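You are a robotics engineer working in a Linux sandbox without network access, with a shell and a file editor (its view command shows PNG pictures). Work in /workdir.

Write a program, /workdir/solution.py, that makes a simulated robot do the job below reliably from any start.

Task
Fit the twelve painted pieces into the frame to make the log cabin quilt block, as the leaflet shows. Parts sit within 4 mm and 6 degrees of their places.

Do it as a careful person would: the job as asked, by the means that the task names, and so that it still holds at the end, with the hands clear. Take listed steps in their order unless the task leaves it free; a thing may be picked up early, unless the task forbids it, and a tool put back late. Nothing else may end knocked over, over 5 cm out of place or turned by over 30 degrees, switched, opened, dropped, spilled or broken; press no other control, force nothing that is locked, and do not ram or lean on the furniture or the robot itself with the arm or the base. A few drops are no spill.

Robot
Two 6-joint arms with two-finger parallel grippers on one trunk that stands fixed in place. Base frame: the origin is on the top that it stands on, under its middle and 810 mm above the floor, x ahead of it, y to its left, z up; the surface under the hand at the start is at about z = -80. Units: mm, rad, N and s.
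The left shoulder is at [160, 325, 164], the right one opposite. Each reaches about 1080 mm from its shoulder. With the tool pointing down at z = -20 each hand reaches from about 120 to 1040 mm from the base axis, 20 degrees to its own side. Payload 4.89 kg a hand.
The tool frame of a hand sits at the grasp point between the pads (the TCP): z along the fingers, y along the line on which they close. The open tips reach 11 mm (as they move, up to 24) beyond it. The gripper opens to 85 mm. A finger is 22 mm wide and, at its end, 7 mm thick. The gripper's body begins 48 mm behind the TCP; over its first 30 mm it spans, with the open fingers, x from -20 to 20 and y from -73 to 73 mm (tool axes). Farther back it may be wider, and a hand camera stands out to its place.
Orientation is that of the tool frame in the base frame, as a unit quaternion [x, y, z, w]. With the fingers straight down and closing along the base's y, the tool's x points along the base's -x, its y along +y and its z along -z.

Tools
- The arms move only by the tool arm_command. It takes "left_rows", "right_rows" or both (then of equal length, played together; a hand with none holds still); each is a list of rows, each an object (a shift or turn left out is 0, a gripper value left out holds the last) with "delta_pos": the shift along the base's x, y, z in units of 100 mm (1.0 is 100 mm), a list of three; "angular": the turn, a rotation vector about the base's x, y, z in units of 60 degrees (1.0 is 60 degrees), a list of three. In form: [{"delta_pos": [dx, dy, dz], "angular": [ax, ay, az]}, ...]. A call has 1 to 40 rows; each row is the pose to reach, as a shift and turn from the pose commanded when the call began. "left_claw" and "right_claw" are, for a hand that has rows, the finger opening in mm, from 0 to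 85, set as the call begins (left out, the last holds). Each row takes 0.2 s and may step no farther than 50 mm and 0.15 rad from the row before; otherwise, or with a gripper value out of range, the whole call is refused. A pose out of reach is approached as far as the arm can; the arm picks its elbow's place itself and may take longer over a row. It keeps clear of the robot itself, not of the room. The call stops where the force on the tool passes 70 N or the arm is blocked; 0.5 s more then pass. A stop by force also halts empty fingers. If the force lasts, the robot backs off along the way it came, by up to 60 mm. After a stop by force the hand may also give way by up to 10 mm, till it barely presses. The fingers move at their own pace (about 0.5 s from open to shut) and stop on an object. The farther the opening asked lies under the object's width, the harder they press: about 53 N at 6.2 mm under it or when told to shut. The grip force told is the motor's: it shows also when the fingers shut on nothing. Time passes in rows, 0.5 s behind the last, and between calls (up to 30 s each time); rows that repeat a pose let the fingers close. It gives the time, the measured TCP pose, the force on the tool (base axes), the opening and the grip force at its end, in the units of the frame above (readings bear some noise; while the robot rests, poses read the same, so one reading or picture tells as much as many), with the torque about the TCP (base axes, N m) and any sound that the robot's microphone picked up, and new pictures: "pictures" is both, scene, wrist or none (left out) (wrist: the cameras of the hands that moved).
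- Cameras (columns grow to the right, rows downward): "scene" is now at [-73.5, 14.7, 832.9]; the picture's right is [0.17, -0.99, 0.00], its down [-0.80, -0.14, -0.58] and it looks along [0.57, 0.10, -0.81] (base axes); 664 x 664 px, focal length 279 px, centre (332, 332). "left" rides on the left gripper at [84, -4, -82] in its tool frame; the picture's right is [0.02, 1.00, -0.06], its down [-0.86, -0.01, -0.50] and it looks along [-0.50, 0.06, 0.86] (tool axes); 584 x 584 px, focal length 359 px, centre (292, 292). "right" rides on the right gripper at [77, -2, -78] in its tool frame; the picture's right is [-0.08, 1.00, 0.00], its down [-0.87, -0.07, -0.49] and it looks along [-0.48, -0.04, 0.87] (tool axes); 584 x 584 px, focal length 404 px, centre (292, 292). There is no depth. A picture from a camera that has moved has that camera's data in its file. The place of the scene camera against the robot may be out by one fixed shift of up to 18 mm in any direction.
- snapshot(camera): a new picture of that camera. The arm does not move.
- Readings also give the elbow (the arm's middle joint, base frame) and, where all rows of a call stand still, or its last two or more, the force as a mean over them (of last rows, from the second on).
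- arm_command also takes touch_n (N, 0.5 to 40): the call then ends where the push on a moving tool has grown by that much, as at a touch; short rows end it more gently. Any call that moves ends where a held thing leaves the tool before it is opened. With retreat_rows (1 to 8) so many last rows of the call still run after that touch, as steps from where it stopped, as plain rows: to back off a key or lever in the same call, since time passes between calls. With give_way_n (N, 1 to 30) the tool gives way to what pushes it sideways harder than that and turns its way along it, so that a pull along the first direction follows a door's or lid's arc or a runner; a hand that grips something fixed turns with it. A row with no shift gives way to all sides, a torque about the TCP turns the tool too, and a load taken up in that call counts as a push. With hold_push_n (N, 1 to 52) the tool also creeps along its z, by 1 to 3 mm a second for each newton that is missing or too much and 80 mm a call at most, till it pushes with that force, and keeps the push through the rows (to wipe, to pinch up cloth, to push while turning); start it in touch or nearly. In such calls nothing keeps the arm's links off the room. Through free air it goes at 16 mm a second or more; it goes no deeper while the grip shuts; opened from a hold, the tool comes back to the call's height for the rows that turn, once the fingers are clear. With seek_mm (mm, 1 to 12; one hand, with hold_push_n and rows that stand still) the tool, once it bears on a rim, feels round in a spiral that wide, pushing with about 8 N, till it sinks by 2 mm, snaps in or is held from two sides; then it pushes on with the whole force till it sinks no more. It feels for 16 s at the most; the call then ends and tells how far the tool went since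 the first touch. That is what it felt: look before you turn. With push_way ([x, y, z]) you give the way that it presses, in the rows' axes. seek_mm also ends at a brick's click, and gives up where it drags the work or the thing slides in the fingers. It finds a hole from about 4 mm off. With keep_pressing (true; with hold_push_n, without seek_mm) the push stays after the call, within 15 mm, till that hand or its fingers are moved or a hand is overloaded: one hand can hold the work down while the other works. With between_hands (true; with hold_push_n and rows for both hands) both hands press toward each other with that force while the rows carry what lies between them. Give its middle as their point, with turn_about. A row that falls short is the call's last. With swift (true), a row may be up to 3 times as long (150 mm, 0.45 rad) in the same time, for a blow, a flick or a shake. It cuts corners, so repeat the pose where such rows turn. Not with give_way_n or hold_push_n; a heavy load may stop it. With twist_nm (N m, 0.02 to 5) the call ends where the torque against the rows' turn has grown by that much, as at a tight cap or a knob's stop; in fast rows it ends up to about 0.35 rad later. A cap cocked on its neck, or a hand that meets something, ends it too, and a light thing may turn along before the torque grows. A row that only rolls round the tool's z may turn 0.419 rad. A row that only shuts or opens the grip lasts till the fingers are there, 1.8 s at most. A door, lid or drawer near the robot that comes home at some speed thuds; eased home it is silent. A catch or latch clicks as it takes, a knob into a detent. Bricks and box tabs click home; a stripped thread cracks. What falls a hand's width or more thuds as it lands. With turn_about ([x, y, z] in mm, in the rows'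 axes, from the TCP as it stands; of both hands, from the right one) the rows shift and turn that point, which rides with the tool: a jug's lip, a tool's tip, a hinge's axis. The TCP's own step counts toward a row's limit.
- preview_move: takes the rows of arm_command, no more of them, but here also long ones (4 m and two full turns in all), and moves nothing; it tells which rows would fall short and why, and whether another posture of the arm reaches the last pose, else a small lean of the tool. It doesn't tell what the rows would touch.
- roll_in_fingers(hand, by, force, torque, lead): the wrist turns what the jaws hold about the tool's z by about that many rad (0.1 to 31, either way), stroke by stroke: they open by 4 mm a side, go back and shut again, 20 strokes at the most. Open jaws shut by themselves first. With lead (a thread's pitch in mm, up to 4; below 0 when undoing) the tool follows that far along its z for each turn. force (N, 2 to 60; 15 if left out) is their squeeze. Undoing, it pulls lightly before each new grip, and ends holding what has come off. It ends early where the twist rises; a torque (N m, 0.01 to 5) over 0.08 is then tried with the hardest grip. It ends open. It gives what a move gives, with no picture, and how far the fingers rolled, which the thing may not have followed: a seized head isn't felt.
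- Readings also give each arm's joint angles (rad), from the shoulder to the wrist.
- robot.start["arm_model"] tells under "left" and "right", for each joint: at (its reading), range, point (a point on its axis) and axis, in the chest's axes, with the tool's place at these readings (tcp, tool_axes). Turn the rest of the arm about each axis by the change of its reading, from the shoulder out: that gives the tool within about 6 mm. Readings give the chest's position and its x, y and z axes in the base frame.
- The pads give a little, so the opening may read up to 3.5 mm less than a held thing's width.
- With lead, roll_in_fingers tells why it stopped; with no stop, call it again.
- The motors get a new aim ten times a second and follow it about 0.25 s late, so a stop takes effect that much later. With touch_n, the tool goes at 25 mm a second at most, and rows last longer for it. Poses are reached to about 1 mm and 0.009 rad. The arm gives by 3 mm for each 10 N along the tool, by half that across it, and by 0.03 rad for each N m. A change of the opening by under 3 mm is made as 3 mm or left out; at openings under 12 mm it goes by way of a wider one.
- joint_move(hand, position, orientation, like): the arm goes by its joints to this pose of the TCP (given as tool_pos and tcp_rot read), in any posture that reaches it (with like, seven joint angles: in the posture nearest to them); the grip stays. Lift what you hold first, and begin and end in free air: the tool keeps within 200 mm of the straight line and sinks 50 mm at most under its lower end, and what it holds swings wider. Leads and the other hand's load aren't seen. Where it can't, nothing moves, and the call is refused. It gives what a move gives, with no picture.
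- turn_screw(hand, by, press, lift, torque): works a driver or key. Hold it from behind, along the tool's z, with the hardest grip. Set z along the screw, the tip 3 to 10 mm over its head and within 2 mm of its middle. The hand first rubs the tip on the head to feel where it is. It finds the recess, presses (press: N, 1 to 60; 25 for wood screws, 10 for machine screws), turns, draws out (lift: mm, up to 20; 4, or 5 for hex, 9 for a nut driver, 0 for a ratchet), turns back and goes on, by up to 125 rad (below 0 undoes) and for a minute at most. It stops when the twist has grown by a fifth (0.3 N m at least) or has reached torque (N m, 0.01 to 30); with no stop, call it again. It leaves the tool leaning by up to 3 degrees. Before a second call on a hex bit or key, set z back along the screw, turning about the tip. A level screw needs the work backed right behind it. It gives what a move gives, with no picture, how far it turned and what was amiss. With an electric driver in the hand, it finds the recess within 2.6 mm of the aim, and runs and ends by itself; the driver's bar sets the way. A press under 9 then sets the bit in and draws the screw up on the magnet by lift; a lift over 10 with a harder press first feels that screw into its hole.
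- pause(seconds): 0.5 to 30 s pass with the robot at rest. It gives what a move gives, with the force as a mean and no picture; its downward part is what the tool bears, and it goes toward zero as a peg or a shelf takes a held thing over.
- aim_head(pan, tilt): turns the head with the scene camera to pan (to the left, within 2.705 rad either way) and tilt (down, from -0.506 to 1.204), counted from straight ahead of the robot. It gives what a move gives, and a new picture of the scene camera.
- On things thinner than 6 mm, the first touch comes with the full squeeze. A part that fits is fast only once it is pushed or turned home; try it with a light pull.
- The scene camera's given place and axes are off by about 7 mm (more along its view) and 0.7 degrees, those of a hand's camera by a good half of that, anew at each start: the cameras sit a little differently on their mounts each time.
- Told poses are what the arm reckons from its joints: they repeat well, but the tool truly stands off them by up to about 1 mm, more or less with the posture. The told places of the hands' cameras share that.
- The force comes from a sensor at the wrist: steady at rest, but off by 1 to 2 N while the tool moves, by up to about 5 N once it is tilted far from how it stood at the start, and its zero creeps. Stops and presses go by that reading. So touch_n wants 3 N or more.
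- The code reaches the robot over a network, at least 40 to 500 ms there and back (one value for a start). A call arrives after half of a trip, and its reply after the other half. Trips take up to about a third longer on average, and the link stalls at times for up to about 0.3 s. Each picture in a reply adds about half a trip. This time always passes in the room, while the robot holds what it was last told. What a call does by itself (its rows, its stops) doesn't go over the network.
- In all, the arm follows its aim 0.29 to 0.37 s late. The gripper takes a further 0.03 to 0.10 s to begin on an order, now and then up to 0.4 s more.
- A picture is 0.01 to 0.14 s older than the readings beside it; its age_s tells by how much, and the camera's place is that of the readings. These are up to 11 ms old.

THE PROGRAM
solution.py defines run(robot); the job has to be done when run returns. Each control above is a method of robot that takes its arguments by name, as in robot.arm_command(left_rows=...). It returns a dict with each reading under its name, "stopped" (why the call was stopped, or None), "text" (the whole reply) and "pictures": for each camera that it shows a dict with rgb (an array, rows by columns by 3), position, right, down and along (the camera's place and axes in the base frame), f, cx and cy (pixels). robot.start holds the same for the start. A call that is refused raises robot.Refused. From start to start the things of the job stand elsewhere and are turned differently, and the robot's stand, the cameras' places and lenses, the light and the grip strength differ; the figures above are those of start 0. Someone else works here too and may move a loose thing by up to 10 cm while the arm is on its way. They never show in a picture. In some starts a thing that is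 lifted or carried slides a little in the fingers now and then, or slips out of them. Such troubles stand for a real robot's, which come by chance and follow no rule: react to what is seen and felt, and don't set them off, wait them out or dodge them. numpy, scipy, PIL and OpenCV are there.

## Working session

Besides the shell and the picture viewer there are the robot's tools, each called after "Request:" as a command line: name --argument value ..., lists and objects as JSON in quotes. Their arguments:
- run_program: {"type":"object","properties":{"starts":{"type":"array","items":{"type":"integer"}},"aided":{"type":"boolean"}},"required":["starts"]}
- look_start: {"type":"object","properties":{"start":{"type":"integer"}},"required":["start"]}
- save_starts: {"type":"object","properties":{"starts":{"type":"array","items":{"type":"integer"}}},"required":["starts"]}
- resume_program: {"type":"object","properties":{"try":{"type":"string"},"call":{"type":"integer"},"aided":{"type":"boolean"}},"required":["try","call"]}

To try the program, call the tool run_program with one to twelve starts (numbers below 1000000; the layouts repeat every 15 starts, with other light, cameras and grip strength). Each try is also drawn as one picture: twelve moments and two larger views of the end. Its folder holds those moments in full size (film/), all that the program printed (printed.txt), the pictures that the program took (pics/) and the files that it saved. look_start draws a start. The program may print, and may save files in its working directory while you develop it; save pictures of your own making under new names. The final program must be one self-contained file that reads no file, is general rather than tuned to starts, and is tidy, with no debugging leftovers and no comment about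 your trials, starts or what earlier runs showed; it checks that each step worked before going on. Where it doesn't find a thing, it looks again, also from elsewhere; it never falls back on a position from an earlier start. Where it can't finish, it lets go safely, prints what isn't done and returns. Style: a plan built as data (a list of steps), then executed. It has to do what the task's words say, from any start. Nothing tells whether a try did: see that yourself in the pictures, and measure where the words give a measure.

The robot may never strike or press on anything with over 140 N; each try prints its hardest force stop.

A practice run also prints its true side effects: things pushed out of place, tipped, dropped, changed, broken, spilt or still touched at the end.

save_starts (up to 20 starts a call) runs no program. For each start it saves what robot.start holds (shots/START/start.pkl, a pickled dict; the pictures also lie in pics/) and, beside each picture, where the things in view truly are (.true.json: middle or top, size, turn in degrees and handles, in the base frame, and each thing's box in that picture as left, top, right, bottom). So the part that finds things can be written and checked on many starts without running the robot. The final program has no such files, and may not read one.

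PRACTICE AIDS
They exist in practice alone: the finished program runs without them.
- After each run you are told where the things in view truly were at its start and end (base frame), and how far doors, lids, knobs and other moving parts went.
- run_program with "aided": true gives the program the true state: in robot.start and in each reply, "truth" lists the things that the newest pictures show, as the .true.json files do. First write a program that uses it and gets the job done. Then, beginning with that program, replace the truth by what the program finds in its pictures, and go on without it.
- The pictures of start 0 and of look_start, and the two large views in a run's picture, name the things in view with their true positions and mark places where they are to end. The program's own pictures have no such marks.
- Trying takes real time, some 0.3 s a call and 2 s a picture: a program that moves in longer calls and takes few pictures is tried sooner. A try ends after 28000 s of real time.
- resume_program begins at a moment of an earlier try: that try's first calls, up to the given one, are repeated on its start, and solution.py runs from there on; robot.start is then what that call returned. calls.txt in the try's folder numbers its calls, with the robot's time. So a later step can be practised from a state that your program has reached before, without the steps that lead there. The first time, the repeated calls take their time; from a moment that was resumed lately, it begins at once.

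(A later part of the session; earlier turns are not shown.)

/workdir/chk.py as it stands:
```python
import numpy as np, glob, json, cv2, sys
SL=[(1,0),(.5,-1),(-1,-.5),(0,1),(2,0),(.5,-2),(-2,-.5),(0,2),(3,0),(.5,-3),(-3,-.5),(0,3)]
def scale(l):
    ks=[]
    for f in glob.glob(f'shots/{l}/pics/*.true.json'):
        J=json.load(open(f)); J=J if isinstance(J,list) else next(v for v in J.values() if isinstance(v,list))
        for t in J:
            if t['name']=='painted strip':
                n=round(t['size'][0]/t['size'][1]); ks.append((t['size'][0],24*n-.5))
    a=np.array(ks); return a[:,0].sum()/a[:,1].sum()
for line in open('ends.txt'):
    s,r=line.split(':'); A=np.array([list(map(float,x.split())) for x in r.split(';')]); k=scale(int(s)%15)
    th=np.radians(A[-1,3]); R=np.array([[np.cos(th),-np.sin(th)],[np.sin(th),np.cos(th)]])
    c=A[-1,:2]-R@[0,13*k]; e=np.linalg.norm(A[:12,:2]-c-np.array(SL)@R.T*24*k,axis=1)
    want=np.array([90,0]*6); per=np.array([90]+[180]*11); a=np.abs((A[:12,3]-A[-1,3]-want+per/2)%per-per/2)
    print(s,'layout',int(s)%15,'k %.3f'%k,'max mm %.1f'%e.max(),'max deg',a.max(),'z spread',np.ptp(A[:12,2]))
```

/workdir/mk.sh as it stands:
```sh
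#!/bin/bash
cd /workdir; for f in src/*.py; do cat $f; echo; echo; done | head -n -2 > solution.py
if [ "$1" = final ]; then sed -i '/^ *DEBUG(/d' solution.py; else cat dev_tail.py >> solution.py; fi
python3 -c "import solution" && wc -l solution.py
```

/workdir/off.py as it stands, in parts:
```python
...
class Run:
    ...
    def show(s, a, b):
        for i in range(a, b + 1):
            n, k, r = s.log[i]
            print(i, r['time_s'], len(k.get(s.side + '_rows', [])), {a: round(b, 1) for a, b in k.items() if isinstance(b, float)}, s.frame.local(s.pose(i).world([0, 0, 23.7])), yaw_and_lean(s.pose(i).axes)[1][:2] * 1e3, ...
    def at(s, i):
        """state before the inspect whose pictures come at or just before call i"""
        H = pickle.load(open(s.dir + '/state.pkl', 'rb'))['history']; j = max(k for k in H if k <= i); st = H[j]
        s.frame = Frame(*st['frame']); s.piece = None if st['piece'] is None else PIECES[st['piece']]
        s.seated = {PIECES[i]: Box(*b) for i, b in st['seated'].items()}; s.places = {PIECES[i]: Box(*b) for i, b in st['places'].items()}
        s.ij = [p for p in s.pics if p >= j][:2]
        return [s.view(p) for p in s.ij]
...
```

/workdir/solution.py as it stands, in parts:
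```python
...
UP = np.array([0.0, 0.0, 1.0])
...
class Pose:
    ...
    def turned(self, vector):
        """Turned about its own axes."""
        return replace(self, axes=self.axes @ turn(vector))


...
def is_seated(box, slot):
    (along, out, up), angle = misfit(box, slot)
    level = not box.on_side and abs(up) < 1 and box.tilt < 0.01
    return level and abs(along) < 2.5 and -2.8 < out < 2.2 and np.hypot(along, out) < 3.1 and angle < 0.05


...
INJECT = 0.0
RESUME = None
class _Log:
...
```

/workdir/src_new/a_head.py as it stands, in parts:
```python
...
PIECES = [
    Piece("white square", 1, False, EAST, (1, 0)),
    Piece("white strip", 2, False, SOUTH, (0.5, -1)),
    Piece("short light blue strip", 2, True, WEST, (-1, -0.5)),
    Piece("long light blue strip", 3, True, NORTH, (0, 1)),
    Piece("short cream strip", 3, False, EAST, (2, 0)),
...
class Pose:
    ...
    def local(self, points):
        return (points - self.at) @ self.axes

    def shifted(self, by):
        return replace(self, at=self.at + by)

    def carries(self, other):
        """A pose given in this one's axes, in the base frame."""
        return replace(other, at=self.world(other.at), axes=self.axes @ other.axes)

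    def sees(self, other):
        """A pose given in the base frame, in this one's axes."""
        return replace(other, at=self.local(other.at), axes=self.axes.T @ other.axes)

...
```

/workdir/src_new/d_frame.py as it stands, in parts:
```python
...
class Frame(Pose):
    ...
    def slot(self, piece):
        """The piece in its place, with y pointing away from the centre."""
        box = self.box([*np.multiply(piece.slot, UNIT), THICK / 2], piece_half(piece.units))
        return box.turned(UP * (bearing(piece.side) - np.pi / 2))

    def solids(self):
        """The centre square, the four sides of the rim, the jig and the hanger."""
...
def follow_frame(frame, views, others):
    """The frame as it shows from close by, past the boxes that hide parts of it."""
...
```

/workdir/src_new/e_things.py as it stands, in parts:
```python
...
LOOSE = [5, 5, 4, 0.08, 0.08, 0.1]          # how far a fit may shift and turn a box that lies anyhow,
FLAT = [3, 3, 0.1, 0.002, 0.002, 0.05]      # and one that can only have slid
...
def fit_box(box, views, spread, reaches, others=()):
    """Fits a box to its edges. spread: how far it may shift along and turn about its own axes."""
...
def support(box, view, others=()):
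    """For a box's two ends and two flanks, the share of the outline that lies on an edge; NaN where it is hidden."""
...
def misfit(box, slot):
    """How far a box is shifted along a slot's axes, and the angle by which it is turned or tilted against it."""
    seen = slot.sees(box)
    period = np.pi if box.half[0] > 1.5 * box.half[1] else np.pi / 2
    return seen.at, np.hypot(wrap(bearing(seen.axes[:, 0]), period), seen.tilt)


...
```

```bash
cd /workdir && diff <(cut -d'|' -f1 /tmp/reg_old.txt | cut -d'[' -f1) <(cut -d'|' -f1 /tmp/reg_new.txt| cut -d'[' -f1); cat > t94.py <<'E'
from off import *
R=Run('017_start23'); ims=[]
for j in (333,351):
    V=R.at(j); fr=follow_frame(R.frame,V,[*R.places.values(),*R.seated.values(),R.frame.centre_square])
    seated={q:fr.carries(R.frame.sees(b)) for q,b in R.seated.items()}; q=PIECES[7]; b=seated[q]
    others=[o for o in seated.values() if o is not b]+fr.solids()[:5]
    f=fit_box(b,V,FLAT,[5,3,2,1.5],others); print(misfit(b,fr.slot(q)),misfit(f,fr.slot(q)),[support(f,v,others) for v in V])
    print([fr.slot(q).local(np.array(t['centre'])) for t in R.log[j][2]['truth'] if 'centre' in t and np.linalg.norm(b.at-t['centre'])<8])
R=Run('017_start17'); V=R.at(297); fr=follow_frame(R.frame,V,[*R.places.values(),*R.seated.values(),R.frame.centre_square]); p=PIECES[10]
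others=[*(fr.carries(R.frame.sees(b)) for b in R.seated.values()),*fr.solids()[:5]]
f=fit_box(fr.slot(p).shifted(2*fr.slot(p).axes[:,0]),V,LOOSE,[6,4,2.5,1.5],others); print(misfit(f,fr.slot(p)),[support(f,v,others) for v in V])
E
SRC=src_v11 python3 t94.py; python3 t94.py
```

```text
5a6
> 01717 297 short navy 
12a14,21
> 01723 333 long grey 
> 01723 335 long grey 
> 01723 337 long grey 
> 01723 339 long grey 
> 01723 341 long grey 
> 01723 343 long grey 
> 01723 345 long grey 
> 01723 351 long grey 
(array([-0.38, -0.24,  0.  ]), np.float64(0.004299138657538393)) (array([-0.63,  1.19, -0.  ]), np.float64(0.011491556588944435)) [array([0.  , 0.97, 1.  , 1.  ]), array([0.  , 1.  , 0.93, 1.  ])]
[array([-3.94,  0.65,  0.66])]
(array([-0.66,  1.27,  0.  ]), np.float64(0.011418748639268459)) (array([-0.66,  1.3 , -0.  ]), np.float64(0.010221963207735899)) [array([0.  , 0.96, 0.99, 0.99]), array([0.  , 1.  , 0.97, 1.  ])]
[array([-3.91,  0.47,  0.67])]
(array([ 1.12, -0.53, -0.12]), np.float64(0.03387403808856712)) [array([1.  , 0.86, 1.  , 1.  ]), array([0.98, 0.54, 1.  , 0.98])]
(array([-0.38, -0.24,  0.  ]), np.float64(0.004299138657538393)) (array([-3.74,  1.23,  0.  ]), np.float64(0.010541957844867814)) [array([1.  , 1.  , 0.99, 1.  ]), array([1.  , 0.83, 0.92, 1.  ])]
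[array([-3.94,  0.65,  0.66])]
(array([-0.66,  1.27,  0.  ]), np.float64(0.011418748639268459)) (array([-3.77,  1.33, -0.  ]), np.float64(0.009472041097036765)) [array([1.  , 1.  , 0.97, 1.  ]), array([1.  , 0.82, 0.95, 1.  ])]
[array([-3.91,  0.47,  0.67])]
(array([ 1.46, -0.54, -0.1 ]), np.float64(0.028052696269756438)) [array([1.  , 0.31, 0.92, 1.  ]), array([1.  , 0.86, 0.92, 0.95])]
```

```bash
cd /workdir && ./mk.sh && sed -i "s/^RESUME = None/RESUME = ('039_start40016', 195)/" solution.py && cat >> solution.py <<'E'
_fp = find_pieces
def find_pieces(views, frame, *a):
    f = _fp(views, frame, *a)
    for p in PIECES[10:]:
        if p in f and is_seated(f[p][0], frame.slot(p)):
            f[p] = f[p][0].shifted(2.4 * UP).turned([0, 0.022, 0]), f[p][1]
    return f
E
```

```text
1772 solution.py
```

Request:
resume_program --try "038_start40016" --call 209 --aided true

```text
start 40016: the program ran to its end; ended at 770 s after 39 calls; force stops 0; side effects: none; picture: runs/040_start40016/film.png
truly, at the start (base frame, mm): painted square middle [704.0, -420.0, -62.0], turned -168.0 degrees; painted strip middle [498.0, -300.0, -62.0], turned -37.0 degrees; painted strip middle [752.0, -90.0, -62.0], turned 126.0 degrees; painted strip middle [555.0, -302.0, -62.0], turned -91.0 degrees; painted strip middle [1114.0, -293.0, -62.0], turned 42.0 degrees; painted strip middle [1052.0, -108.0, -62.0], turned -135.0 degrees; painted strip middle [485.0, -83.0, -62.0], turned -174.0 degrees; painted strip middle [939.0, -423.0, -62.0], turned 156.0 degrees; painted strip middle [915.0, -75.0, -62.0], turned 165.0 degrees; painted strip middle [485.0, -173.0, -62.0], turned 173.0 degrees; painted strip middle [432.0, -409.0, -62.0],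 turned 150.0 degrees; painted strip middle [1020.0, -222.0, -62.0], turned 179.0 degrees; block frame middle [753.0, -251.0, -53.0], turned 178.0 degrees
truly, at the end (base frame, mm): painted square middle [728.0, -236.0, -48.0], turned 178.0 degrees; painted strip middle [741.0, -213.0, -48.0], turned -2.0 degrees; painted strip middle [777.0, -226.0, -48.0], turned 88.0 degrees; painted strip middle [751.0, -261.0, -48.0], turned 178.0 degrees; painted strip middle [703.0, -235.0, -48.0], turned 88.0 degrees; painted strip middle [741.0, -188.0, -48.0], turned 178.0 degrees; painted strip middle [801.0, -226.0, -48.0], turned 88.0 degrees; painted strip middle [750.0, -285.0, -48.0], turned 178.0 degrees; painted strip middle [678.0, -234.0, -48.0], turned 88.0 degrees; painted strip middle [741.0, -163.0, -48.0], turned 178.0 degrees; painted strip middle [825.0, -226.0, -48.0], turned 88.0 degrees; painted strip middle [750.0, -310.0, -48.0], turned 178.0 degrees; block frame middle [752.0, -250.0, -53.0], turned 178.0 degrees; block leaflet middle [824.0, -579.0, 62.0], turned 176.0 degrees
[38] The block is complete.
```

```bash
cd /workdir && grep -v "frame " runs/040_start40016/debug.txt | cut -c1-170; python3 -c "
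from off import *
R=Run('040_start40016'); R.show(0,12)" | cut -c1-200; grep -n "" runs/038_start40016/calls.txt | sed -n '1,3p;208,213p'
```

```text
[2] short navy strip [ 1.73 -0.94  2.4 ] 0.023 1.3 []
[4] felt True -0.183 3.748
[7] long navy strip [-267.67  -97.24  -13.3 ] 0.004 0.0 []
[7] grip 11 False [ 72.  -0. -10.] [0. 0.] 24 40
[9] last look True [ nan 0.99 0.84 1.  ] [-0.54  0.18 -0.  ]
[11] edge 174
[11] edge after 174
[17] long navy strip [-164.16   82.38  -13.3 ] 0.005 0.0 []
[17] grip 11 True [ 8.   0.  -4.4] [0. 0.] 24 36
[19] last look True [1.   0.99 1.   0.98] [0.54 0.14 0.01]
[21] edge 333
[21] edge after 333
[22] held [ nan 1.   0.83 1.  ]
[22] load [-7.89 -0.01 28.69] [0.   0.01 5.63]
[24] in [-0.14 -2.74  9.85] [-1.1, -4.3, 1.0]
[26] end [ 0.77 -2.82  8.11] [0.4, -1.9, -0.4]
[28] down [ 0.51 -2.92  4.37] [-0.7, -1.1, 1.2] tip 0.1
[32] long navy strip [ 0.28 -1.08  2.4 ] 0.022 1.3 []
[34] felt True -0.083 4.018
[38] ** The block is complete.
[39] ** RESULT 12 mm [1.  1.4 0.9 0.6 0.8 0.7 0.4 1.1 0.9 0.6 1.  0.7] deg 0.4 tilts [0] cpu 17 t 768.9
0 654.1 0 {} [ -7.54 -21.01 164.73] [ 1.41 -8.83] [-0.9, -1.2, 0.7] 0.0 34.4  *
1 656.8 6 {'right_claw': 0.0} [-141.25  -39.05  164.93] [-1.39  1.43] [-0.8, -1.3, 0.4] 0.0 35.2  *
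2 659.2 6 {'right_claw': 0.0} [ -9.27  -1.65 164.63] [-2.83  0.04] [-0.7, -1.3, 0.5] 0.0 34.8  *
3 668.9 15 {'right_claw': 0.0} [-72.79  52.14  47.33] [-3.98 -0.33] [-1.0, -0.7, 1.1] 0.0 34.7  
4 672.2 15 {'touch_n': 4.0} [-72.8   52.74  18.23] [-3.99 -0.33] [-0.7, -1.0, 1.1] 0.0 34.6 stopped in row 13 (right hand): the force on the tool changed by as mu 
5 674.4 6 {} [-73.1   52.73  72.23] [-3.99 -0.33] [-1.0, -1.5, -0.1] 0.0 35.0  
6 676.9 8 {'right_claw': 0.0} [-210.08  -85.05  156.66] [  32.1  -162.66] [-0.4, -0.5, 0.4] 0.0 35.1  *
7 679.2 6 {'right_claw': 0.0} [-224.06   59.29  149.52] [  68.28 -336.58] [-0.5, 0.7, 0.8] 0.0 34.7  *
8 682.7 6 {} [-195.31  -22.57   60.13] [-4.02 -1.96] [-0.8, -1.1, -0.2] 0.0 34.9  
9 684.4 4 {'right_claw': 34.0} [-196.02  -22.19   25.13] [-4.02 -1.96] [-0.2, -1.1, 0.7] 34.1 0.0  *
10 688.6 15 {'touch_n': 4.0} [-196.12  -22.09   -4.67] [-4.02 -1.96] [-0.8, -1.1, 0.5] 34.1 0.0  
11 690.5 4 {'right_claw': 19.8} [-196.36  -21.05   -4.07] [-1.98  2.02] [-0.5, -1.4, 0.7] 24.0 17.7  
12 694.7 16 {} [-92.46 157.99  25.83] [-1.98  2.02] [-0.3, -1.0, 0.4] 24.0 18.5  
1:1 1.8 s arm_command
2:2 3.1 s arm_command
3:3 6.0 s arm_command
208:208 651.8 s arm_command
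209:209 654.1 s arm_command
210:210 670.8 s arm_command
211:211 675.7 s arm_command
212:212 678.6 s arm_command
213:213 680.8 s arm_command
```

```bash
cd /workdir && ./mk.sh && sed -i "s/^RESUME = None/RESUME = ('039_start40016', 195)/" solution.py
```

```text
1772 solution.py
```

Request:
resume_program --try "038_start40016" --call 213 --aided true

```text
start 40016: the program ran to its end; ended at 850 s after 53 calls; force stops 0; side effects: none; picture: runs/041_start40016/film.png
truly, at the start (base frame, mm): painted square middle [704.0, -420.0, -62.0], turned -168.0 degrees; painted strip middle [498.0, -300.0, -62.0], turned -37.0 degrees; painted strip middle [752.0, -90.0, -62.0], turned 126.0 degrees; painted strip middle [555.0, -302.0, -62.0], turned -91.0 degrees; painted strip middle [1114.0, -293.0, -62.0], turned 42.0 degrees; painted strip middle [1052.0, -108.0, -62.0], turned -135.0 degrees; painted strip middle [485.0, -83.0, -62.0], turned -174.0 degrees; painted strip middle [939.0, -423.0, -62.0], turned 156.0 degrees; painted strip middle [915.0, -75.0, -62.0], turned 165.0 degrees; painted strip middle [485.0, -173.0, -62.0], turned 173.0 degrees; painted strip middle [432.0, -409.0, -62.0], turned 150.0 degrees; painted strip middle [1020.0, -222.0, -62.0], turned 179.0 degrees; block frame middle [753.0, -251.0, -53.0], turned 178.0 degrees
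truly, at the end (base frame, mm): painted square middle [728.0, -236.0, -48.0], turned 178.0 degrees; painted strip middle [741.0, -213.0, -48.0], turned -2.0 degrees; painted strip middle [777.0, -225.0, -48.0], turned 88.0 degrees; painted strip middle [751.0, -261.0, -48.0], turned 178.0 degrees; painted strip middle [703.0, -235.0, -48.0], turned 88.0 degrees; painted strip middle [741.0, -188.0, -48.0], turned 178.0 degrees; painted strip middle [801.0, -226.0, -48.0], turned 88.0 degrees; painted strip middle [750.0, -285.0, -48.0], turned 178.0 degrees; painted strip middle [678.0, -234.0, -48.0], turned 88.0 degrees; painted strip middle [741.0, -163.0, -48.0], turned 178.0 degrees; painted strip middle [826.0, -226.0, -48.0], turned 88.0 degrees; painted strip middle [750.0, -309.0, -48.0], turned 178.0 degrees; block frame middle [752.0, -250.0, -53.0], turned 178.0 degrees; block leaflet middle [824.0, -579.0, 62.0], turned 176.0 degrees
[52] The block is complete.
```

```bash
cd /workdir && grep -v "frame " runs/041_start40016/debug.txt | cut -c1-170
```

```text
[2]   unseated long blue strip None
[2] short navy strip [20.41 -0.04  0.  ] 0.007 0.0 []
[5] pushed [83.95  0.03 26.32] 108.0 84.4 1
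[9] pushed [ 6.06 17.79 28.02] 27.0 15.0 1
[15] long blue strip [0.2  6.59 0.  ] 0.091 0.0 []
[19] pushed [ 0.05 15.26 27.32] 34.0 15.0 1
[22] long blue strip [ 0.51 -0.96  0.  ] 0.004 0.0 []
[24] long navy strip [-267.09  -95.33  -13.3 ] 0.003 0.0 []
[24] grip 11 False [ 72.  -0. -10.] [0. 0.] 24 40
[26] last look True [ nan 0.99 0.86 1.  ] [-0.82 -0.05 -0.  ]
[28] edge 175
[28] edge after 175
[34] long navy strip [-164.17   81.8   -13.3 ] 0.005 0.0 []
[34] grip 11 True [ 8.   0.  -4.4] [0. 0.] 24 38
[36] last look True [1.   0.98 1.   0.95] [0.38 0.39 0.03]
[38] edge 335
[38] edge after 335
[39] held [0.93 1.   0.86 1.  ]
[39] load [-7.72  0.12 28.87] [ 0.01 -0.03  1.9 ]
[41] in [ 0.3  -1.25 10.14] [-1.4, -2.6, 0.1]
[43] end [ 1.32 -1.22  8.44] [0.3, -0.4, 0.1]
[45] down [ 0.93 -1.29  4.48] [-0.8, -0.9, 1.7] tip 0.4
[49] long navy strip [ 0.25 -1.2   0.  ] 0.002 0.0 []
[52] ** The block is complete.
[53] ** RESULT 12 mm [0.9 1.4 0.6 0.6 0.7 0.7 0.5 1.1 0.9 0.7 0.8 1.6] deg 0.4 tilts [0] cpu 20 t 849.4
```

```bash
cd /workdir && cp ends.txt ends_037.txt && cat > ends.txt <<'E'
40013: 750 -349 -54 -2; 762 -326 -54 -2; 797 -339 -54 -92; 772 -373 -54 178; 726 -348 -54 -92; 762 -303 -54 -2; 820 -339 -54 88; 771 -396 -54 178; 702 -347 -54 88; 763 -278 -54 178; 843 -340 -54 -92; 770 -419 -54 178; 773 -362 -59 178
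40014: 716 -309 -48 -95; 729 -286 -48 175; 764 -301 -48 85; 737 -335 -48 175; 691 -306 -48 -95; 731 -261 -48 175; 788 -302 -48 -95; 735 -359 -48 175; 666 -304 -48 -95; 733 -236 -48 -5; 813 -304 -48 85; 734 -383 -48 175; 739 -324 -53 175
40015: 717 -218 -55 179; 729 -197 -55 179; 761 -208 -55 89; 738 -241 -55 179; 695 -218 -55 89; 728 -174 -55 -1; 783 -208 -55 89; 738 -263 -55 179; 672 -217 -55 -91; 729 -151 -55 179; 805 -208 -55 -91; 738 -285 -55 179; 739 -231 -59 179
40017: 722 -341 -50 -4; 736 -318 -50 176; 772 -333 -50 -94; 745 -367 -50 -4; 698 -339 -50 86; 738 -293 -50 175; 796 -334 -50 86; 743 -392 -50 176; 673 -337 -50 -95; 740 -268 -50 176; 821 -336 -50 86; 741 -416 -50 -4; 746 -356 -54 176
40018: 593 -224 -53 178; 605 -201 -53 178; 640 -214 -53 88; 615 -248 -53 -2; 569 -223 -53 -92; 605 -178 -53 178; 663 -214 -53 -92; 614 -271 -53 178; 545 -222 -53 88; 606 -154 -53 178; 686 -214 -53 -92; 614 -294 -53 179; 616 -238 -58 179
40019: 723 479 -57 44; 715 504 -57 44; 749 521 -57 134; 756 478 -57 -136; 705 462 -57 -46; 698 522 -57 -137; 765 537 -57 -46; 772 461 -57 -136; 687 446 -57 -46; 680 539 -57 -136; 782 554 -57 -46; 789 444 -57 44; 749 486 -62 -136
E
python3 chk.py; cp ends.txt ends_038.txt; ./mk.sh final && grep -n -i -E "DEBUG|truth|open\(|pickle" solution.py; awk 'length>120' solution.py | wc -l; cp solution.py final_5.py; rm -rf src_new; cp -r src src_v12; md5sum solution.py; diff final_4.py final_5.py
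```

```text
40013 layout 8 k 0.982 max mm 1.8 max deg 0.0 z spread 0.0
40014 layout 9 k 1.018 max mm 2.1 max deg 0.0 z spread 0.0
40015 layout 10 k 0.932 max mm 1.7 max deg 0.0 z spread 0.0
40017 layout 12 k 1.031 max mm 1.2 max deg 1.0 z spread 0.0
40018 layout 13 k 0.976 max mm 2.3 max deg 1.0 z spread 0.0
40019 layout 14 k 1.005 max mm 1.6 max deg 1.0 z spread 0.0
1675 solution.py
0
f4ad3a7d7ff91600ef1e1d75d57dec2f  solution.py
457c457
<         Where another box abuts, the far side of a dark seam is that box's edge and doesn't count.
---
>         Where a piece or the rim abuts, the far side of a dark seam is that one's edge and doesn't count.
468,469c468,470
<         seam = ndimage.maximum_filter1d(strength * darkens, 7, mode="constant", origin=3)
<         abuts = np.any([other.distance(points[:, None]) < 5 for other in others], axis=0)
---
>         seam = np.maximum.accumulate(strength * darkens, axis=1)
>         below = points[:, None] - np.outer([0, THICK - RIM_TOP], UP)
>         abuts = np.any([other.distance(below).min(1, keepdims=True) < 5 for other in others], axis=0)
1065c1066,1067
<     return not box.on_side and low and (np.abs(shift) < [10, 11, 6]).all() and angle < 0.35
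---
>     in_line = (np.abs(shift) < [box.half[0], 4, 1]).all() and angle < 0.08
>     return not box.on_side and low and (in_line or (np.abs(shift) < [10, 11, 6]).all() and angle < 0.35)
1572a1575,1588
>     def feel_seat(self, piece):
>         """Where only its height speaks against a piece being in its slot, lets a touch on its higher end decide."""
>         arm, box = self.arm, self.places[piece]
>         flat = box.flat_on(self.frame.level(0))
>         end = box.shifted(box.axes[:, 0] * np.sign(box.axes[2, 0]) * (box.half[0] - box.half[1]))
>         hand = is_seated(flat, self.frame.slot(piece)) and finger_tips_on(end, arm, self.obstacles(piece), STRAIGHT)
>         if hand:
>             self.travel(hand.shifted(25 * UP), claw=0)
>             touched = arm.feel(hand.shifted(-12 * UP))
>             if touched and abs(arm.pose.at[2] - tip_reach(0) - flat.top[2]) < 1:
>                 self.seated[piece] = flat
>                 del self.places[piece]
>             arm.move(hand.shifted(50 * UP), step=15)
> 
1576a1593,1594
>         if piece not in self.seated:
>             self.feel_seat(piece)
```

Request:
run_program --starts '[50021,50022,50023,50024,50010,50011,50012,50013]'

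```text
start 50021: the program ran to its end; ended at 902 s after 336 calls; force stops 0; side effects: none; picture: runs/042_start50021/film.png
truly, at the start (base frame, mm): painted square middle [704.0, -420.0, -62.0], turned -168.0 degrees; painted strip middle [498.0, -300.0, -62.0], turned -37.0 degrees; painted strip middle [752.0, -90.0, -62.0], turned 126.0 degrees; painted strip middle [555.0, -301.0, -62.0], turned -91.0 degrees; painted strip middle [1114.0, -293.0, -62.0], turned 42.0 degrees; painted strip middle [1052.0, -108.0, -62.0], turned -135.0 degrees; painted strip middle [485.0, -83.0, -62.0], turned -174.0 degrees; painted strip middle [940.0, -422.0, -62.0], turned 156.0 degrees; painted strip middle [915.0, -75.0, -62.0], turned 165.0 degrees; painted strip middle [486.0, -173.0, -62.0], turned 173.0 degrees; painted strip middle [432.0, -409.0, -62.0], turned 150.0 degrees; painted strip middle [1020.0, -222.0, -62.0], turned 179.0 degrees; block frame middle [753.0, -251.0, -53.0], turned 178.0 degrees
truly, at the end (base frame, mm): painted square middle [728.0, -237.0, -48.0], turned 178.0 degrees; painted strip middle [741.0, -213.0, -48.0], turned -2.0 degrees; painted strip middle [777.0, -226.0, -48.0], turned 88.0 degrees; painted strip middle [751.0, -261.0, -48.0], turned 178.0 degrees; painted strip middle [703.0, -235.0, -48.0], turned 88.0 degrees; painted strip middle [741.0, -188.0, -48.0], turned 178.0 degrees; painted strip middle [801.0, -226.0, -48.0], turned 88.0 degrees; painted strip middle [750.0, -285.0, -48.0], turned 178.0 degrees; painted strip middle [678.0, -234.0, -48.0], turned 88.0 degrees; painted strip middle [742.0, -163.0, -48.0], turned 178.0 degrees; painted strip middle [825.0, -226.0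, -48.0], turned 88.0 degrees; painted strip middle [750.0, -310.0, -48.0], turned 178.0 degrees; block frame middle [752.0, -250.0, -53.0], turned 178.0 degrees; block leaflet middle [824.0, -579.0, 62.0], turned 176.0 degrees
Fitting the long cream strip: it slipped out of the fingers.
Fitting the long cream strip: it isn't where it was.
Fitting the long cream strip: it slipped out of the fingers.
Fitting the long cream strip: it slipped out of the fingers.
Fitting the short blue strip: it slipped out of the fingers.
Fitting the short blue strip: it slipped out of the fingers.
Fitting the long blue strip: the fingers didn't close on it.
Fitting the long grey strip: it slipped out of the fingers.
The block is complete.

start 50022: the program ran to its end; ended at 674 s after 235 calls; force stops 0; side effects: none; picture: runs/042_start50022/film.png
truly, at the start (base frame, mm): painted square middle [589.0, -407.0, -63.0], turned -25.0 degrees; painted strip middle [516.0, -485.0, -63.0], turned 178.0 degrees; painted strip middle [862.0, -182.0, -63.0], turned -170.0 degrees; painted strip middle [617.0, -304.0, -61.0], turned 92.0 degrees; painted strip middle [787.0, -184.0, -63.0], turned 70.0 degrees; painted strip middle [1050.0, -478.0, -63.0], turned -80.0 degrees; painted strip middle [541.0, -204.0, -63.0], turned -172.0 degrees; painted strip middle [945.0, -497.0, -63.0], turned -153.0 degrees; painted strip middle [933.0, -265.0, -63.0], turned -110.0 degrees; painted strip middle [509.0, -271.0, -63.0], turned 174.0 degrees; painted strip middle [399.0, -382.0, -63.0], turned 125.0 degrees; painted strip middle [1073.0, -266.0, -63.0], turned 166.0 degrees; block leaflet middle [637.0, -650.0, 53.0], turned 177.0 degrees; block frame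 middle [746.0, -357.0, -54.0], turned 176.0 degrees
truly, at the end (base frame, mm): painted square middle [722.0, -342.0, -50.0], turned -4.0 degrees; painted strip middle [736.0, -318.0, -50.0], turned 176.0 degrees; painted strip middle [772.0, -333.0, -50.0], turned -94.0 degrees; painted strip middle [744.0, -368.0, -50.0], turned -4.0 degrees; painted strip middle [697.0, -339.0, -50.0], turned 86.0 degrees; painted strip middle [737.0, -293.0, -50.0], turned 175.0 degrees; painted strip middle [796.0, -334.0, -50.0], turned 86.0 degrees; painted strip middle [742.0, -392.0, -50.0], turned 176.0 degrees; painted strip middle [672.0, -337.0, -50.0], turned -94.0 degrees; painted strip middle [739.0, -268.0, -50.0], turned 176.0 degrees; painted strip middle [821.0, -336.0, -50.0], turned 86.0 degrees; painted strip middle [741.0, -417.0, -50.0], turned -4.0 degrees; block frame middle [746.0, -357.0, -54.0], turned 176.0 degrees; block leaflet middle [637.0, -650.0, 53.0], turned 177.0 degrees
The block is complete.

start 50023: the program ran to its end; ended at 684 s after 234 calls; force stops 0; side effects: none; picture: runs/042_start50023/film.png
truly, at the start (base frame, mm): painted square middle [459.0, -250.0, -66.0], turned 147.0 degrees; painted strip middle [667.0, -408.0, -66.0], turned 88.0 degrees; painted strip middle [664.0, -78.0, -66.0], turned 61.0 degrees; painted strip middle [329.0, -90.0, -66.0], turned -11.0 degrees; painted strip middle [895.0, -428.0, -66.0], turned 166.0 degrees; painted strip middle [793.0, -325.0, -66.0], turned 178.0 degrees; painted strip middle [422.0, -117.0, -66.0], turned -116.0 degrees; painted strip middle [776.0, -389.0, -66.0], turned 177.0 degrees; painted strip middle [830.0, -99.0, -66.0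], turned 18.0 degrees; painted strip middle [300.0, -166.0, -66.0], turned 172.0 degrees; painted strip middle [375.0, -370.0, -66.0], turned -169.0 degrees; painted strip middle [845.0, -206.0, -66.0], turned -180.0 degrees; block leaflet middle [533.0, -552.0, 67.0], turned 180.0 degrees; block frame middle [617.0, -238.0, -58.0], turned 179.0 degrees
truly, at the end (base frame, mm): painted square middle [593.0, -224.0, -53.0], turned 178.0 degrees; painted strip middle [605.0, -201.0, -53.0], turned 178.0 degrees; painted strip middle [640.0, -214.0, -53.0], turned 88.0 degrees; painted strip middle [615.0, -248.0, -53.0], turned -2.0 degrees; painted strip middle [569.0, -223.0, -53.0], turned 88.0 degrees; painted strip middle [605.0, -177.0, -53.0], turned 178.0 degrees; painted strip middle [663.0, -214.0, -53.0], turned -92.0 degrees; painted strip middle [614.0, -271.0, -53.0], turned 178.0 degrees; painted strip middle [546.0, -222.0, -53.0], turned 88.0 degrees; painted strip middle [606.0, -153.0, -53.0], turned 178.0 degrees; painted strip middle [686.0, -214.0, -53.0], turned -91.0 degrees; painted strip middle [614.0, -295.0, -53.0], turned 179.0 degrees; block frame middle [616.0, -237.0, -58.0], turned 179.0 degrees; block leaflet middle [533.0, -552.0, 67.0], turned 180.0 degrees
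Fitting the short cream strip: it isn't where it was.
The block is complete.

start 50024: the program ran to its end; ended at 788 s after 257 calls; force stops 0; side effects: none; picture: runs/042_start50024/film.png
truly, at the start (base frame, mm): painted square middle [482.0, 463.0, -70.0], turned 17.0 degrees; painted strip middle [694.0, 230.0, -70.0], turned -67.0 degrees; painted strip middle [802.0, 710.0, -70.0], turned -151.0 degrees; painted strip middle [567.0, 216.0, -70.0], turned -149.0 degrees; painted strip middle [967.0, 674.0, -70.0], turned 40.0 degrees; painted strip middle [889.0, 589.0, -70.0], turned -132.0 degrees; painted strip middle [559.0, 542.0, -70.0], turned -95.0 degrees; painted strip middle [1008.0, 553.0, -70.0], turned -126.0 degrees; painted strip middle [880.0, 685.0, -70.0], turned 46.0 degrees; painted strip middle [416.0, 332.0, -70.0], turned -143.0 degrees; painted strip middle [577.0, 384.0, -70.0], turned -44.0 degrees; painted strip middle [890.0, 406.0, -70.0], turned 52.0 degrees; block frame middle [750.0, 486.0, -62.0], turned -136.0 degrees
truly, at the end (base frame, mm): painted square middle [723.0, 479.0, -57.0], turned 44.0 degrees; painted strip middle [715.0, 505.0, -57.0], turned 44.0 degrees; painted strip middle [749.0, 521.0, -57.0], turned 134.0 degrees; painted strip middle [756.0, 478.0, -57.0], turned -136.0 degrees; painted strip middle [705.0, 463.0, -57.0], turned -46.0 degrees; painted strip middle [697.0, 522.0, -57.0], turned -137.0 degrees; painted strip middle [765.0, 537.0, -57.0], turned -46.0 degrees; painted strip middle [772.0, 461.0, -57.0], turned -136.0 degrees; painted strip middle [686.0, 446.0, -57.0], turned -46.0 degrees; painted strip middle [680.0, 539.0, -57.0], turned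 -136.0 degrees; painted strip middle [782.0, 554.0, -57.0], turned -46.0 degrees; painted strip middle [789.0, 444.0, -57.0], turned 44.0 degrees; block frame middle [749.0, 486.0, -62.0], turned -136.0 degrees; block leaflet middle [1028.0, 287.0, 64.0], turned -132.0 degrees
Fitting the white strip: it slipped out of the fingers.
Fitting the long cream strip: it slipped out of the fingers.
The block is complete.

start 50010: the program ran to its end; ended at 682 s after 224 calls; force stops 0; side effects: none; picture: runs/042_start50010/film.png
truly, at the start (base frame, mm): painted square middle [850.0, 310.0, -72.0], turned -171.0 degrees; painted strip middle [566.0, 353.0, -72.0], turned 147.0 degrees; painted strip middle [968.0, 407.0, -72.0], turned -87.0 degrees; painted strip middle [413.0, 277.0, -72.0], turned -167.0 degrees; painted strip middle [996.0, 737.0, -72.0], turned 41.0 degrees; painted strip middle [1027.0, 660.0, -72.0], turned 76.0 degrees; painted strip middle [493.0, 439.0, -72.0], turned -130.0 degrees; painted strip middle [962.0, 498.0, -72.0], turned -138.0 degrees; painted strip middle [850.0, 667.0, -72.0], turned -42.0 degrees; painted strip middle [590.0, 542.0, -72.0], turned -139.0 degrees; painted strip middle [679.0, 187.0, -72.0], turned 75.0 degrees; painted strip middle [913.0, 553.0, -72.0], turned -153.0 degrees; block frame middle [746.0, 429.0, -64.0], turned -139.0 degrees
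truly, at the end (base frame, mm): painted square middle [720.0, 424.0, -59.0], turned -139.0 degrees; painted strip middle [714.0, 447.0, -59.0], turned -139.0 degrees; painted strip middle [746.0, 461.0, -59.0], turned -50.0 degrees; painted strip middle [751.0, 421.0, -59.0], turned -139.0 degrees; painted strip middle [703.0, 410.0, -59.0], turned -50.0 degrees; painted strip middle [699.0, 465.0, -59.0], turned 40.0 degrees; painted strip middle [763.0, 475.0, -59.0], turned -50.0 degrees; painted strip middle [765.0, 405.0, -59.0], turned -139.0 degrees; painted strip middle [685.0, 395.0, -59.0], turned -50.0 degrees; painted strip middle [684.0, 482.0, -59.0], turned -139.0 degrees; painted strip middle [779.0, 490.0, -59.0], turned 131.0 degrees; painted strip middle [780.0, 388.0, -59.0], turned -139.0 degrees; block frame middle [745.0, 429.0, -64.0], turned -139.0 degrees; block leaflet middle [921.0, 146.0, 52.0], turned -130.0 degrees
The block is complete.

start 50011: the program ran to its end; ended at 704 s after 238 calls; force stops 0; side effects: none; picture: runs/042_start50011/film.png
truly, at the start (base frame, mm): painted square middle [502.0, 267.0, -70.0], turned -83.0 degrees; painted strip middle [692.0, 238.0, -70.0], turned 120.0 degrees; painted strip middle [1071.0, 527.0, -70.0], turned 45.0 degrees; painted strip middle [603.0, 183.0, -70.0], turned -120.0 degrees; painted strip middle [865.0, 582.0, -70.0], turned 92.0 degrees; painted strip middle [608.0, 553.0, -70.0], turned 63.0 degrees; painted strip middle [514.0, 450.0, -70.0], turned -13.0 degrees; painted strip middle [1003.0, 556.0, -70.0], turned -156.0 degrees; painted strip middle [833.0, 755.0, -70.0], turned 37.0 degrees; painted strip middle [533.0, 372.0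, -70.0], turned -139.0 degrees; painted strip middle [607.0, 311.0, -70.0], turned -140.0 degrees; painted strip middle [967.0, 666.0, -70.0], turned 77.0 degrees; block frame middle [758.0, 465.0, -61.0], turned -139.0 degrees
truly, at the end (base frame, mm): painted square middle [731.0, 460.0, -57.0], turned -49.0 degrees; painted strip middle [724.0, 485.0, -57.0], turned -139.0 degrees; painted strip middle [758.0, 499.0, -57.0], turned 131.0 degrees; painted strip middle [763.0, 457.0, -57.0], turned -139.0 degrees; painted strip middle [712.0, 445.0, -57.0], turned 131.0 degrees; painted strip middle [708.0, 502.0, -57.0], turned 41.0 degrees; painted strip middle [775.0, 515.0, -57.0], turned -49.0 degrees; painted strip middle [778.0, 440.0, -57.0], turned -139.0 degrees; painted strip middle [694.0, 429.0, -57.0], turned -49.0 degrees; painted strip middle [692.0, 521.0, -57.0], turned -139.0 degrees; painted strip middle [793.0, 531.0, -57.0], turned -49.0 degrees; painted strip middle [794.0, 422.0, -57.0], turned 41.0 degrees; block frame middle [756.0, 466.0, -61.0], turned -139.0 degrees; block leaflet middle [991.0, 223.0, 61.0], turned -146.0 degrees
The block is complete.

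start 50012: the program ran to its end; ended at 791 s after 276 calls; force stops 0; side effects: none; picture: runs/042_start50012/film.png
truly, at the start (base frame, mm): painted square middle [709.0, -387.0, -68.0], turned -25.0 degrees; painted strip middle [382.0, -383.0, -68.0], turned 140.0 degrees; painted strip middle [939.0, -332.0, -68.0], turned 132.0 degrees; painted strip middle [403.0, -206.0, -68.0], turned -163.0 degrees; painted strip middle [841.0, -81.0, -68.0], turned -18.0 degrees; painted strip middle [1034.0, -372.0, -68.0], turned -115.0 degrees; painted strip middle [428.0, -81.0, -68.0], turned 32.0 degrees; painted strip middle [888.0, -265.0, -68.0], turned -175.0 degrees; painted strip middle [1044.0, -69.0, -68.0], turned -1.0 degrees; painted strip middle [389.0, -148.0, -68.0], turned -178.0 degrees; painted strip middle [486.0, -337.0, -68.0], turned 72.0 degrees; painted strip middle [978.0, -178.0, -68.0], turned 168.0 degrees; block leaflet middle [603.0, -559.0, 57.0], turned -167.0 degrees; block frame middle [667.0, -231.0, -59.0], turned -178.0 degrees
truly, at the end (base frame, mm): painted square middle [641.0, -217.0, -54.0], turned 92.0 degrees; painted strip middle [652.0, -192.0, -54.0], turned -178.0 degrees; painted strip middle [690.0, -203.0, -54.0], turned 92.0 degrees; painted strip middle [666.0, -241.0, -54.0], turned -178.0 degrees; painted strip middle [615.0, -218.0, -54.0], turned -88.0 degrees; painted strip middle [651.0, -166.0, -54.0], turned -178.0 degrees; painted strip middle [716.0, -201.0, -54.0], turned 92.0 degrees; painted strip middle [667.0, -266.0, -54.0], turned -178.0 degrees; painted strip middle [589.0, -218.0, -54.0], turned -88.0 degrees; painted strip middle [650.0, -140.0, -54.0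], turned -178.0 degrees; painted strip middle [741.0, -200.0, -54.0], turned 92.0 degrees; painted strip middle [668.0, -292.0, -54.0], turned -178.0 degrees; block frame middle [666.0, -230.0, -59.0], turned -178.0 degrees; block leaflet middle [603.0, -559.0, 57.0], turned -167.0 degrees
Fitting the white square: it slipped out of the fingers.
Fitting the short cream strip: it slipped out of the fingers.
Fitting the long blue strip: it slipped out of the fingers.
Fitting the long blue strip: it isn't where it was.
The block is complete.

start 50013: the program ran to its end; ended at 754 s after 258 calls; force stops 0; side effects: none; picture: runs/042_start50013/film.png
truly, at the start (base frame, mm): painted square middle [603.0, -252.0, -66.0], turned 87.0 degrees; painted strip middle [543.0, -401.0, -66.0], turned -164.0 degrees; painted strip middle [902.0, -192.0, -66.0], turned -112.0 degrees; painted strip middle [526.0, -253.0, -66.0], turned 178.0 degrees; painted strip middle [969.0, -284.0, -66.0], turned 167.0 degrees; painted strip middle [966.0, -449.0, -66.0], turned -55.0 degrees; painted strip middle [538.0, -117.0, -66.0], turned -12.0 degrees; painted strip middle [1019.0, -352.0, -66.0], turned 174.0 degrees; painted strip middle [846.0, -95.0, -66.0], turned 11.0 degrees; painted strip middle [454.0, -209.0, -66.0], turned 4.0 degrees; painted strip middle [553.0, -329.0, -66.0], turned -151.0 degrees; painted strip middle [1025.0, -177.0, -66.0], turned 153.0 degrees; block leaflet middle [675.0, -580.0, 61.0], turned -169.0 degrees
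truly, at the end (base frame, mm): painted square middle [726.0, -254.0, -54.0], turned 91.0 degrees; painted strip middle [737.0, -232.0, -54.0], turned -179.0 degrees; painted strip middle [770.0, -242.0, -54.0], turned -89.0 degrees; painted strip middle [748.0, -276.0, -54.0], turned -179.0 degrees; painted strip middle [704.0, -254.0, -54.0], turned 91.0 degrees; painted strip middle [736.0, -209.0, -54.0], turned 0.0 degrees; painted strip middle [792.0, -242.0, -54.0], turned -89.0 degrees; painted strip middle [749.0, -298.0, -54.0], turned -179.0 degrees; painted strip middle [682.0, -254.0, -54.0], turned -89.0 degrees; painted strip middle [736.0, -186.0, -54.0], turned 1.0 degrees; painted strip middle [815.0, -241.0, -54.0], turned -89.0 degrees; painted strip middle [749.0, -320.0, -54.0], turned 1.0 degrees; block frame middle [748.0, -266.0, -58.0], turned -179.0 degrees; block leaflet middle [675.0, -580.0, 61.0], turned -169.0 degrees
The block is complete.
```

```bash
cd /workdir && md5sum solution.py && cat > ends.txt <<'E'
50021: 728 -237 -48 178; 741 -213 -48 -2; 777 -226 -48 88; 751 -261 -48 178; 703 -235 -48 88; 741 -188 -48 178; 801 -226 -48 88; 750 -285 -48 178; 678 -234 -48 88; 742 -163 -48 178; 825 -226 -48 88; 750 -310 -48 178; 752 -250 -53 178
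50022: 722 -342 -50 -4; 736 -318 -50 176; 772 -333 -50 -94; 744 -368 -50 -4; 697 -339 -50 86; 737 -293 -50 175; 796 -334 -50 86; 742 -392 -50 176; 672 -337 -50 -94; 739 -268 -50 176; 821 -336 -50 86; 741 -417 -50 -4; 746 -357 -54 176
50023: 593 -224 -53 178; 605 -201 -53 178; 640 -214 -53 88; 615 -248 -53 -2; 569 -223 -53 88; 605 -177 -53 178; 663 -214 -53 -92; 614 -271 -53 178; 546 -222 -53 88; 606 -153 -53 178; 686 -214 -53 -91; 614 -295 -53 179; 616 -237 -58 179
50024: 723 479 -57 44; 715 505 -57 44; 749 521 -57 134; 756 478 -57 -136; 705 463 -57 -46; 697 522 -57 -137; 765 537 -57 -46; 772 461 -57 -136; 686 446 -57 -46; 680 539 -57 -136; 782 554 -57 -46; 789 444 -57 44; 749 486 -62 -136
50010: 720 424 -59 -139; 714 447 -59 -139; 746 461 -59 -50; 751 421 -59 -139; 703 410 -59 -50; 699 465 -59 40; 763 475 -59 -50; 765 405 -59 -139; 685 395 -59 -50; 684 482 -59 -139; 779 490 -59 131; 780 388 -59 -139; 745 429 -64 -139
50011: 731 460 -57 -49; 724 485 -57 -139; 758 499 -57 131; 763 457 -57 -139; 712 445 -57 131; 708 502 -57 41; 775 515 -57 -49; 778 440 -57 -139; 694 429 -57 -49; 692 521 -57 -139; 793 531 -57 -49; 794 422 -57 41; 756 466 -61 -139
50012: 641 -217 -54 92; 652 -192 -54 -178; 690 -203 -54 92; 666 -241 -54 -178; 615 -218 -54 -88; 651 -166 -54 -178; 716 -201 -54 92; 667 -266 -54 -178; 589 -218 -54 -88; 650 -140 -54 -178; 741 -200 -54 92; 668 -292 -54 -178; 666 -230 -59 -178
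50013: 726 -254 -54 91; 737 -232 -54 -179; 770 -242 -54 -89; 748 -276 -54 -179; 704 -254 -54 91; 736 -209 -54 0; 792 -242 -54 -89; 749 -298 -54 -179; 682 -254 -54 -89; 736 -186 -54 1; 815 -241 -54 -89; 749 -320 -54 1; 748 -266 -58 -179
E
python3 chk.py; cp ends.txt ends_042.txt
```

```text
f4ad3a7d7ff91600ef1e1d75d57dec2f  solution.py
50021 layout 11 k 1.024 max mm 1.8 max deg 0.0 z spread 0.0
50022 layout 12 k 1.031 max mm 1.8 max deg 1.0 z spread 0.0
50023 layout 13 k 0.976 max mm 1.4 max deg 1.0 z spread 0.0
50024 layout 14 k 1.005 max mm 2.1 max deg 1.0 z spread 0.0
50010 layout 0 k 0.928 max mm 1.8 max deg 1.0 z spread 0.0
50011 layout 1 k 0.983 max mm 1.5 max deg 0.0 z spread 0.0
50012 layout 2 k 1.065 max mm 1.3 max deg 0.0 z spread 0.0
50013 layout 3 k 0.932 max mm 1.7 max deg 1.0 z spread 0.0
```

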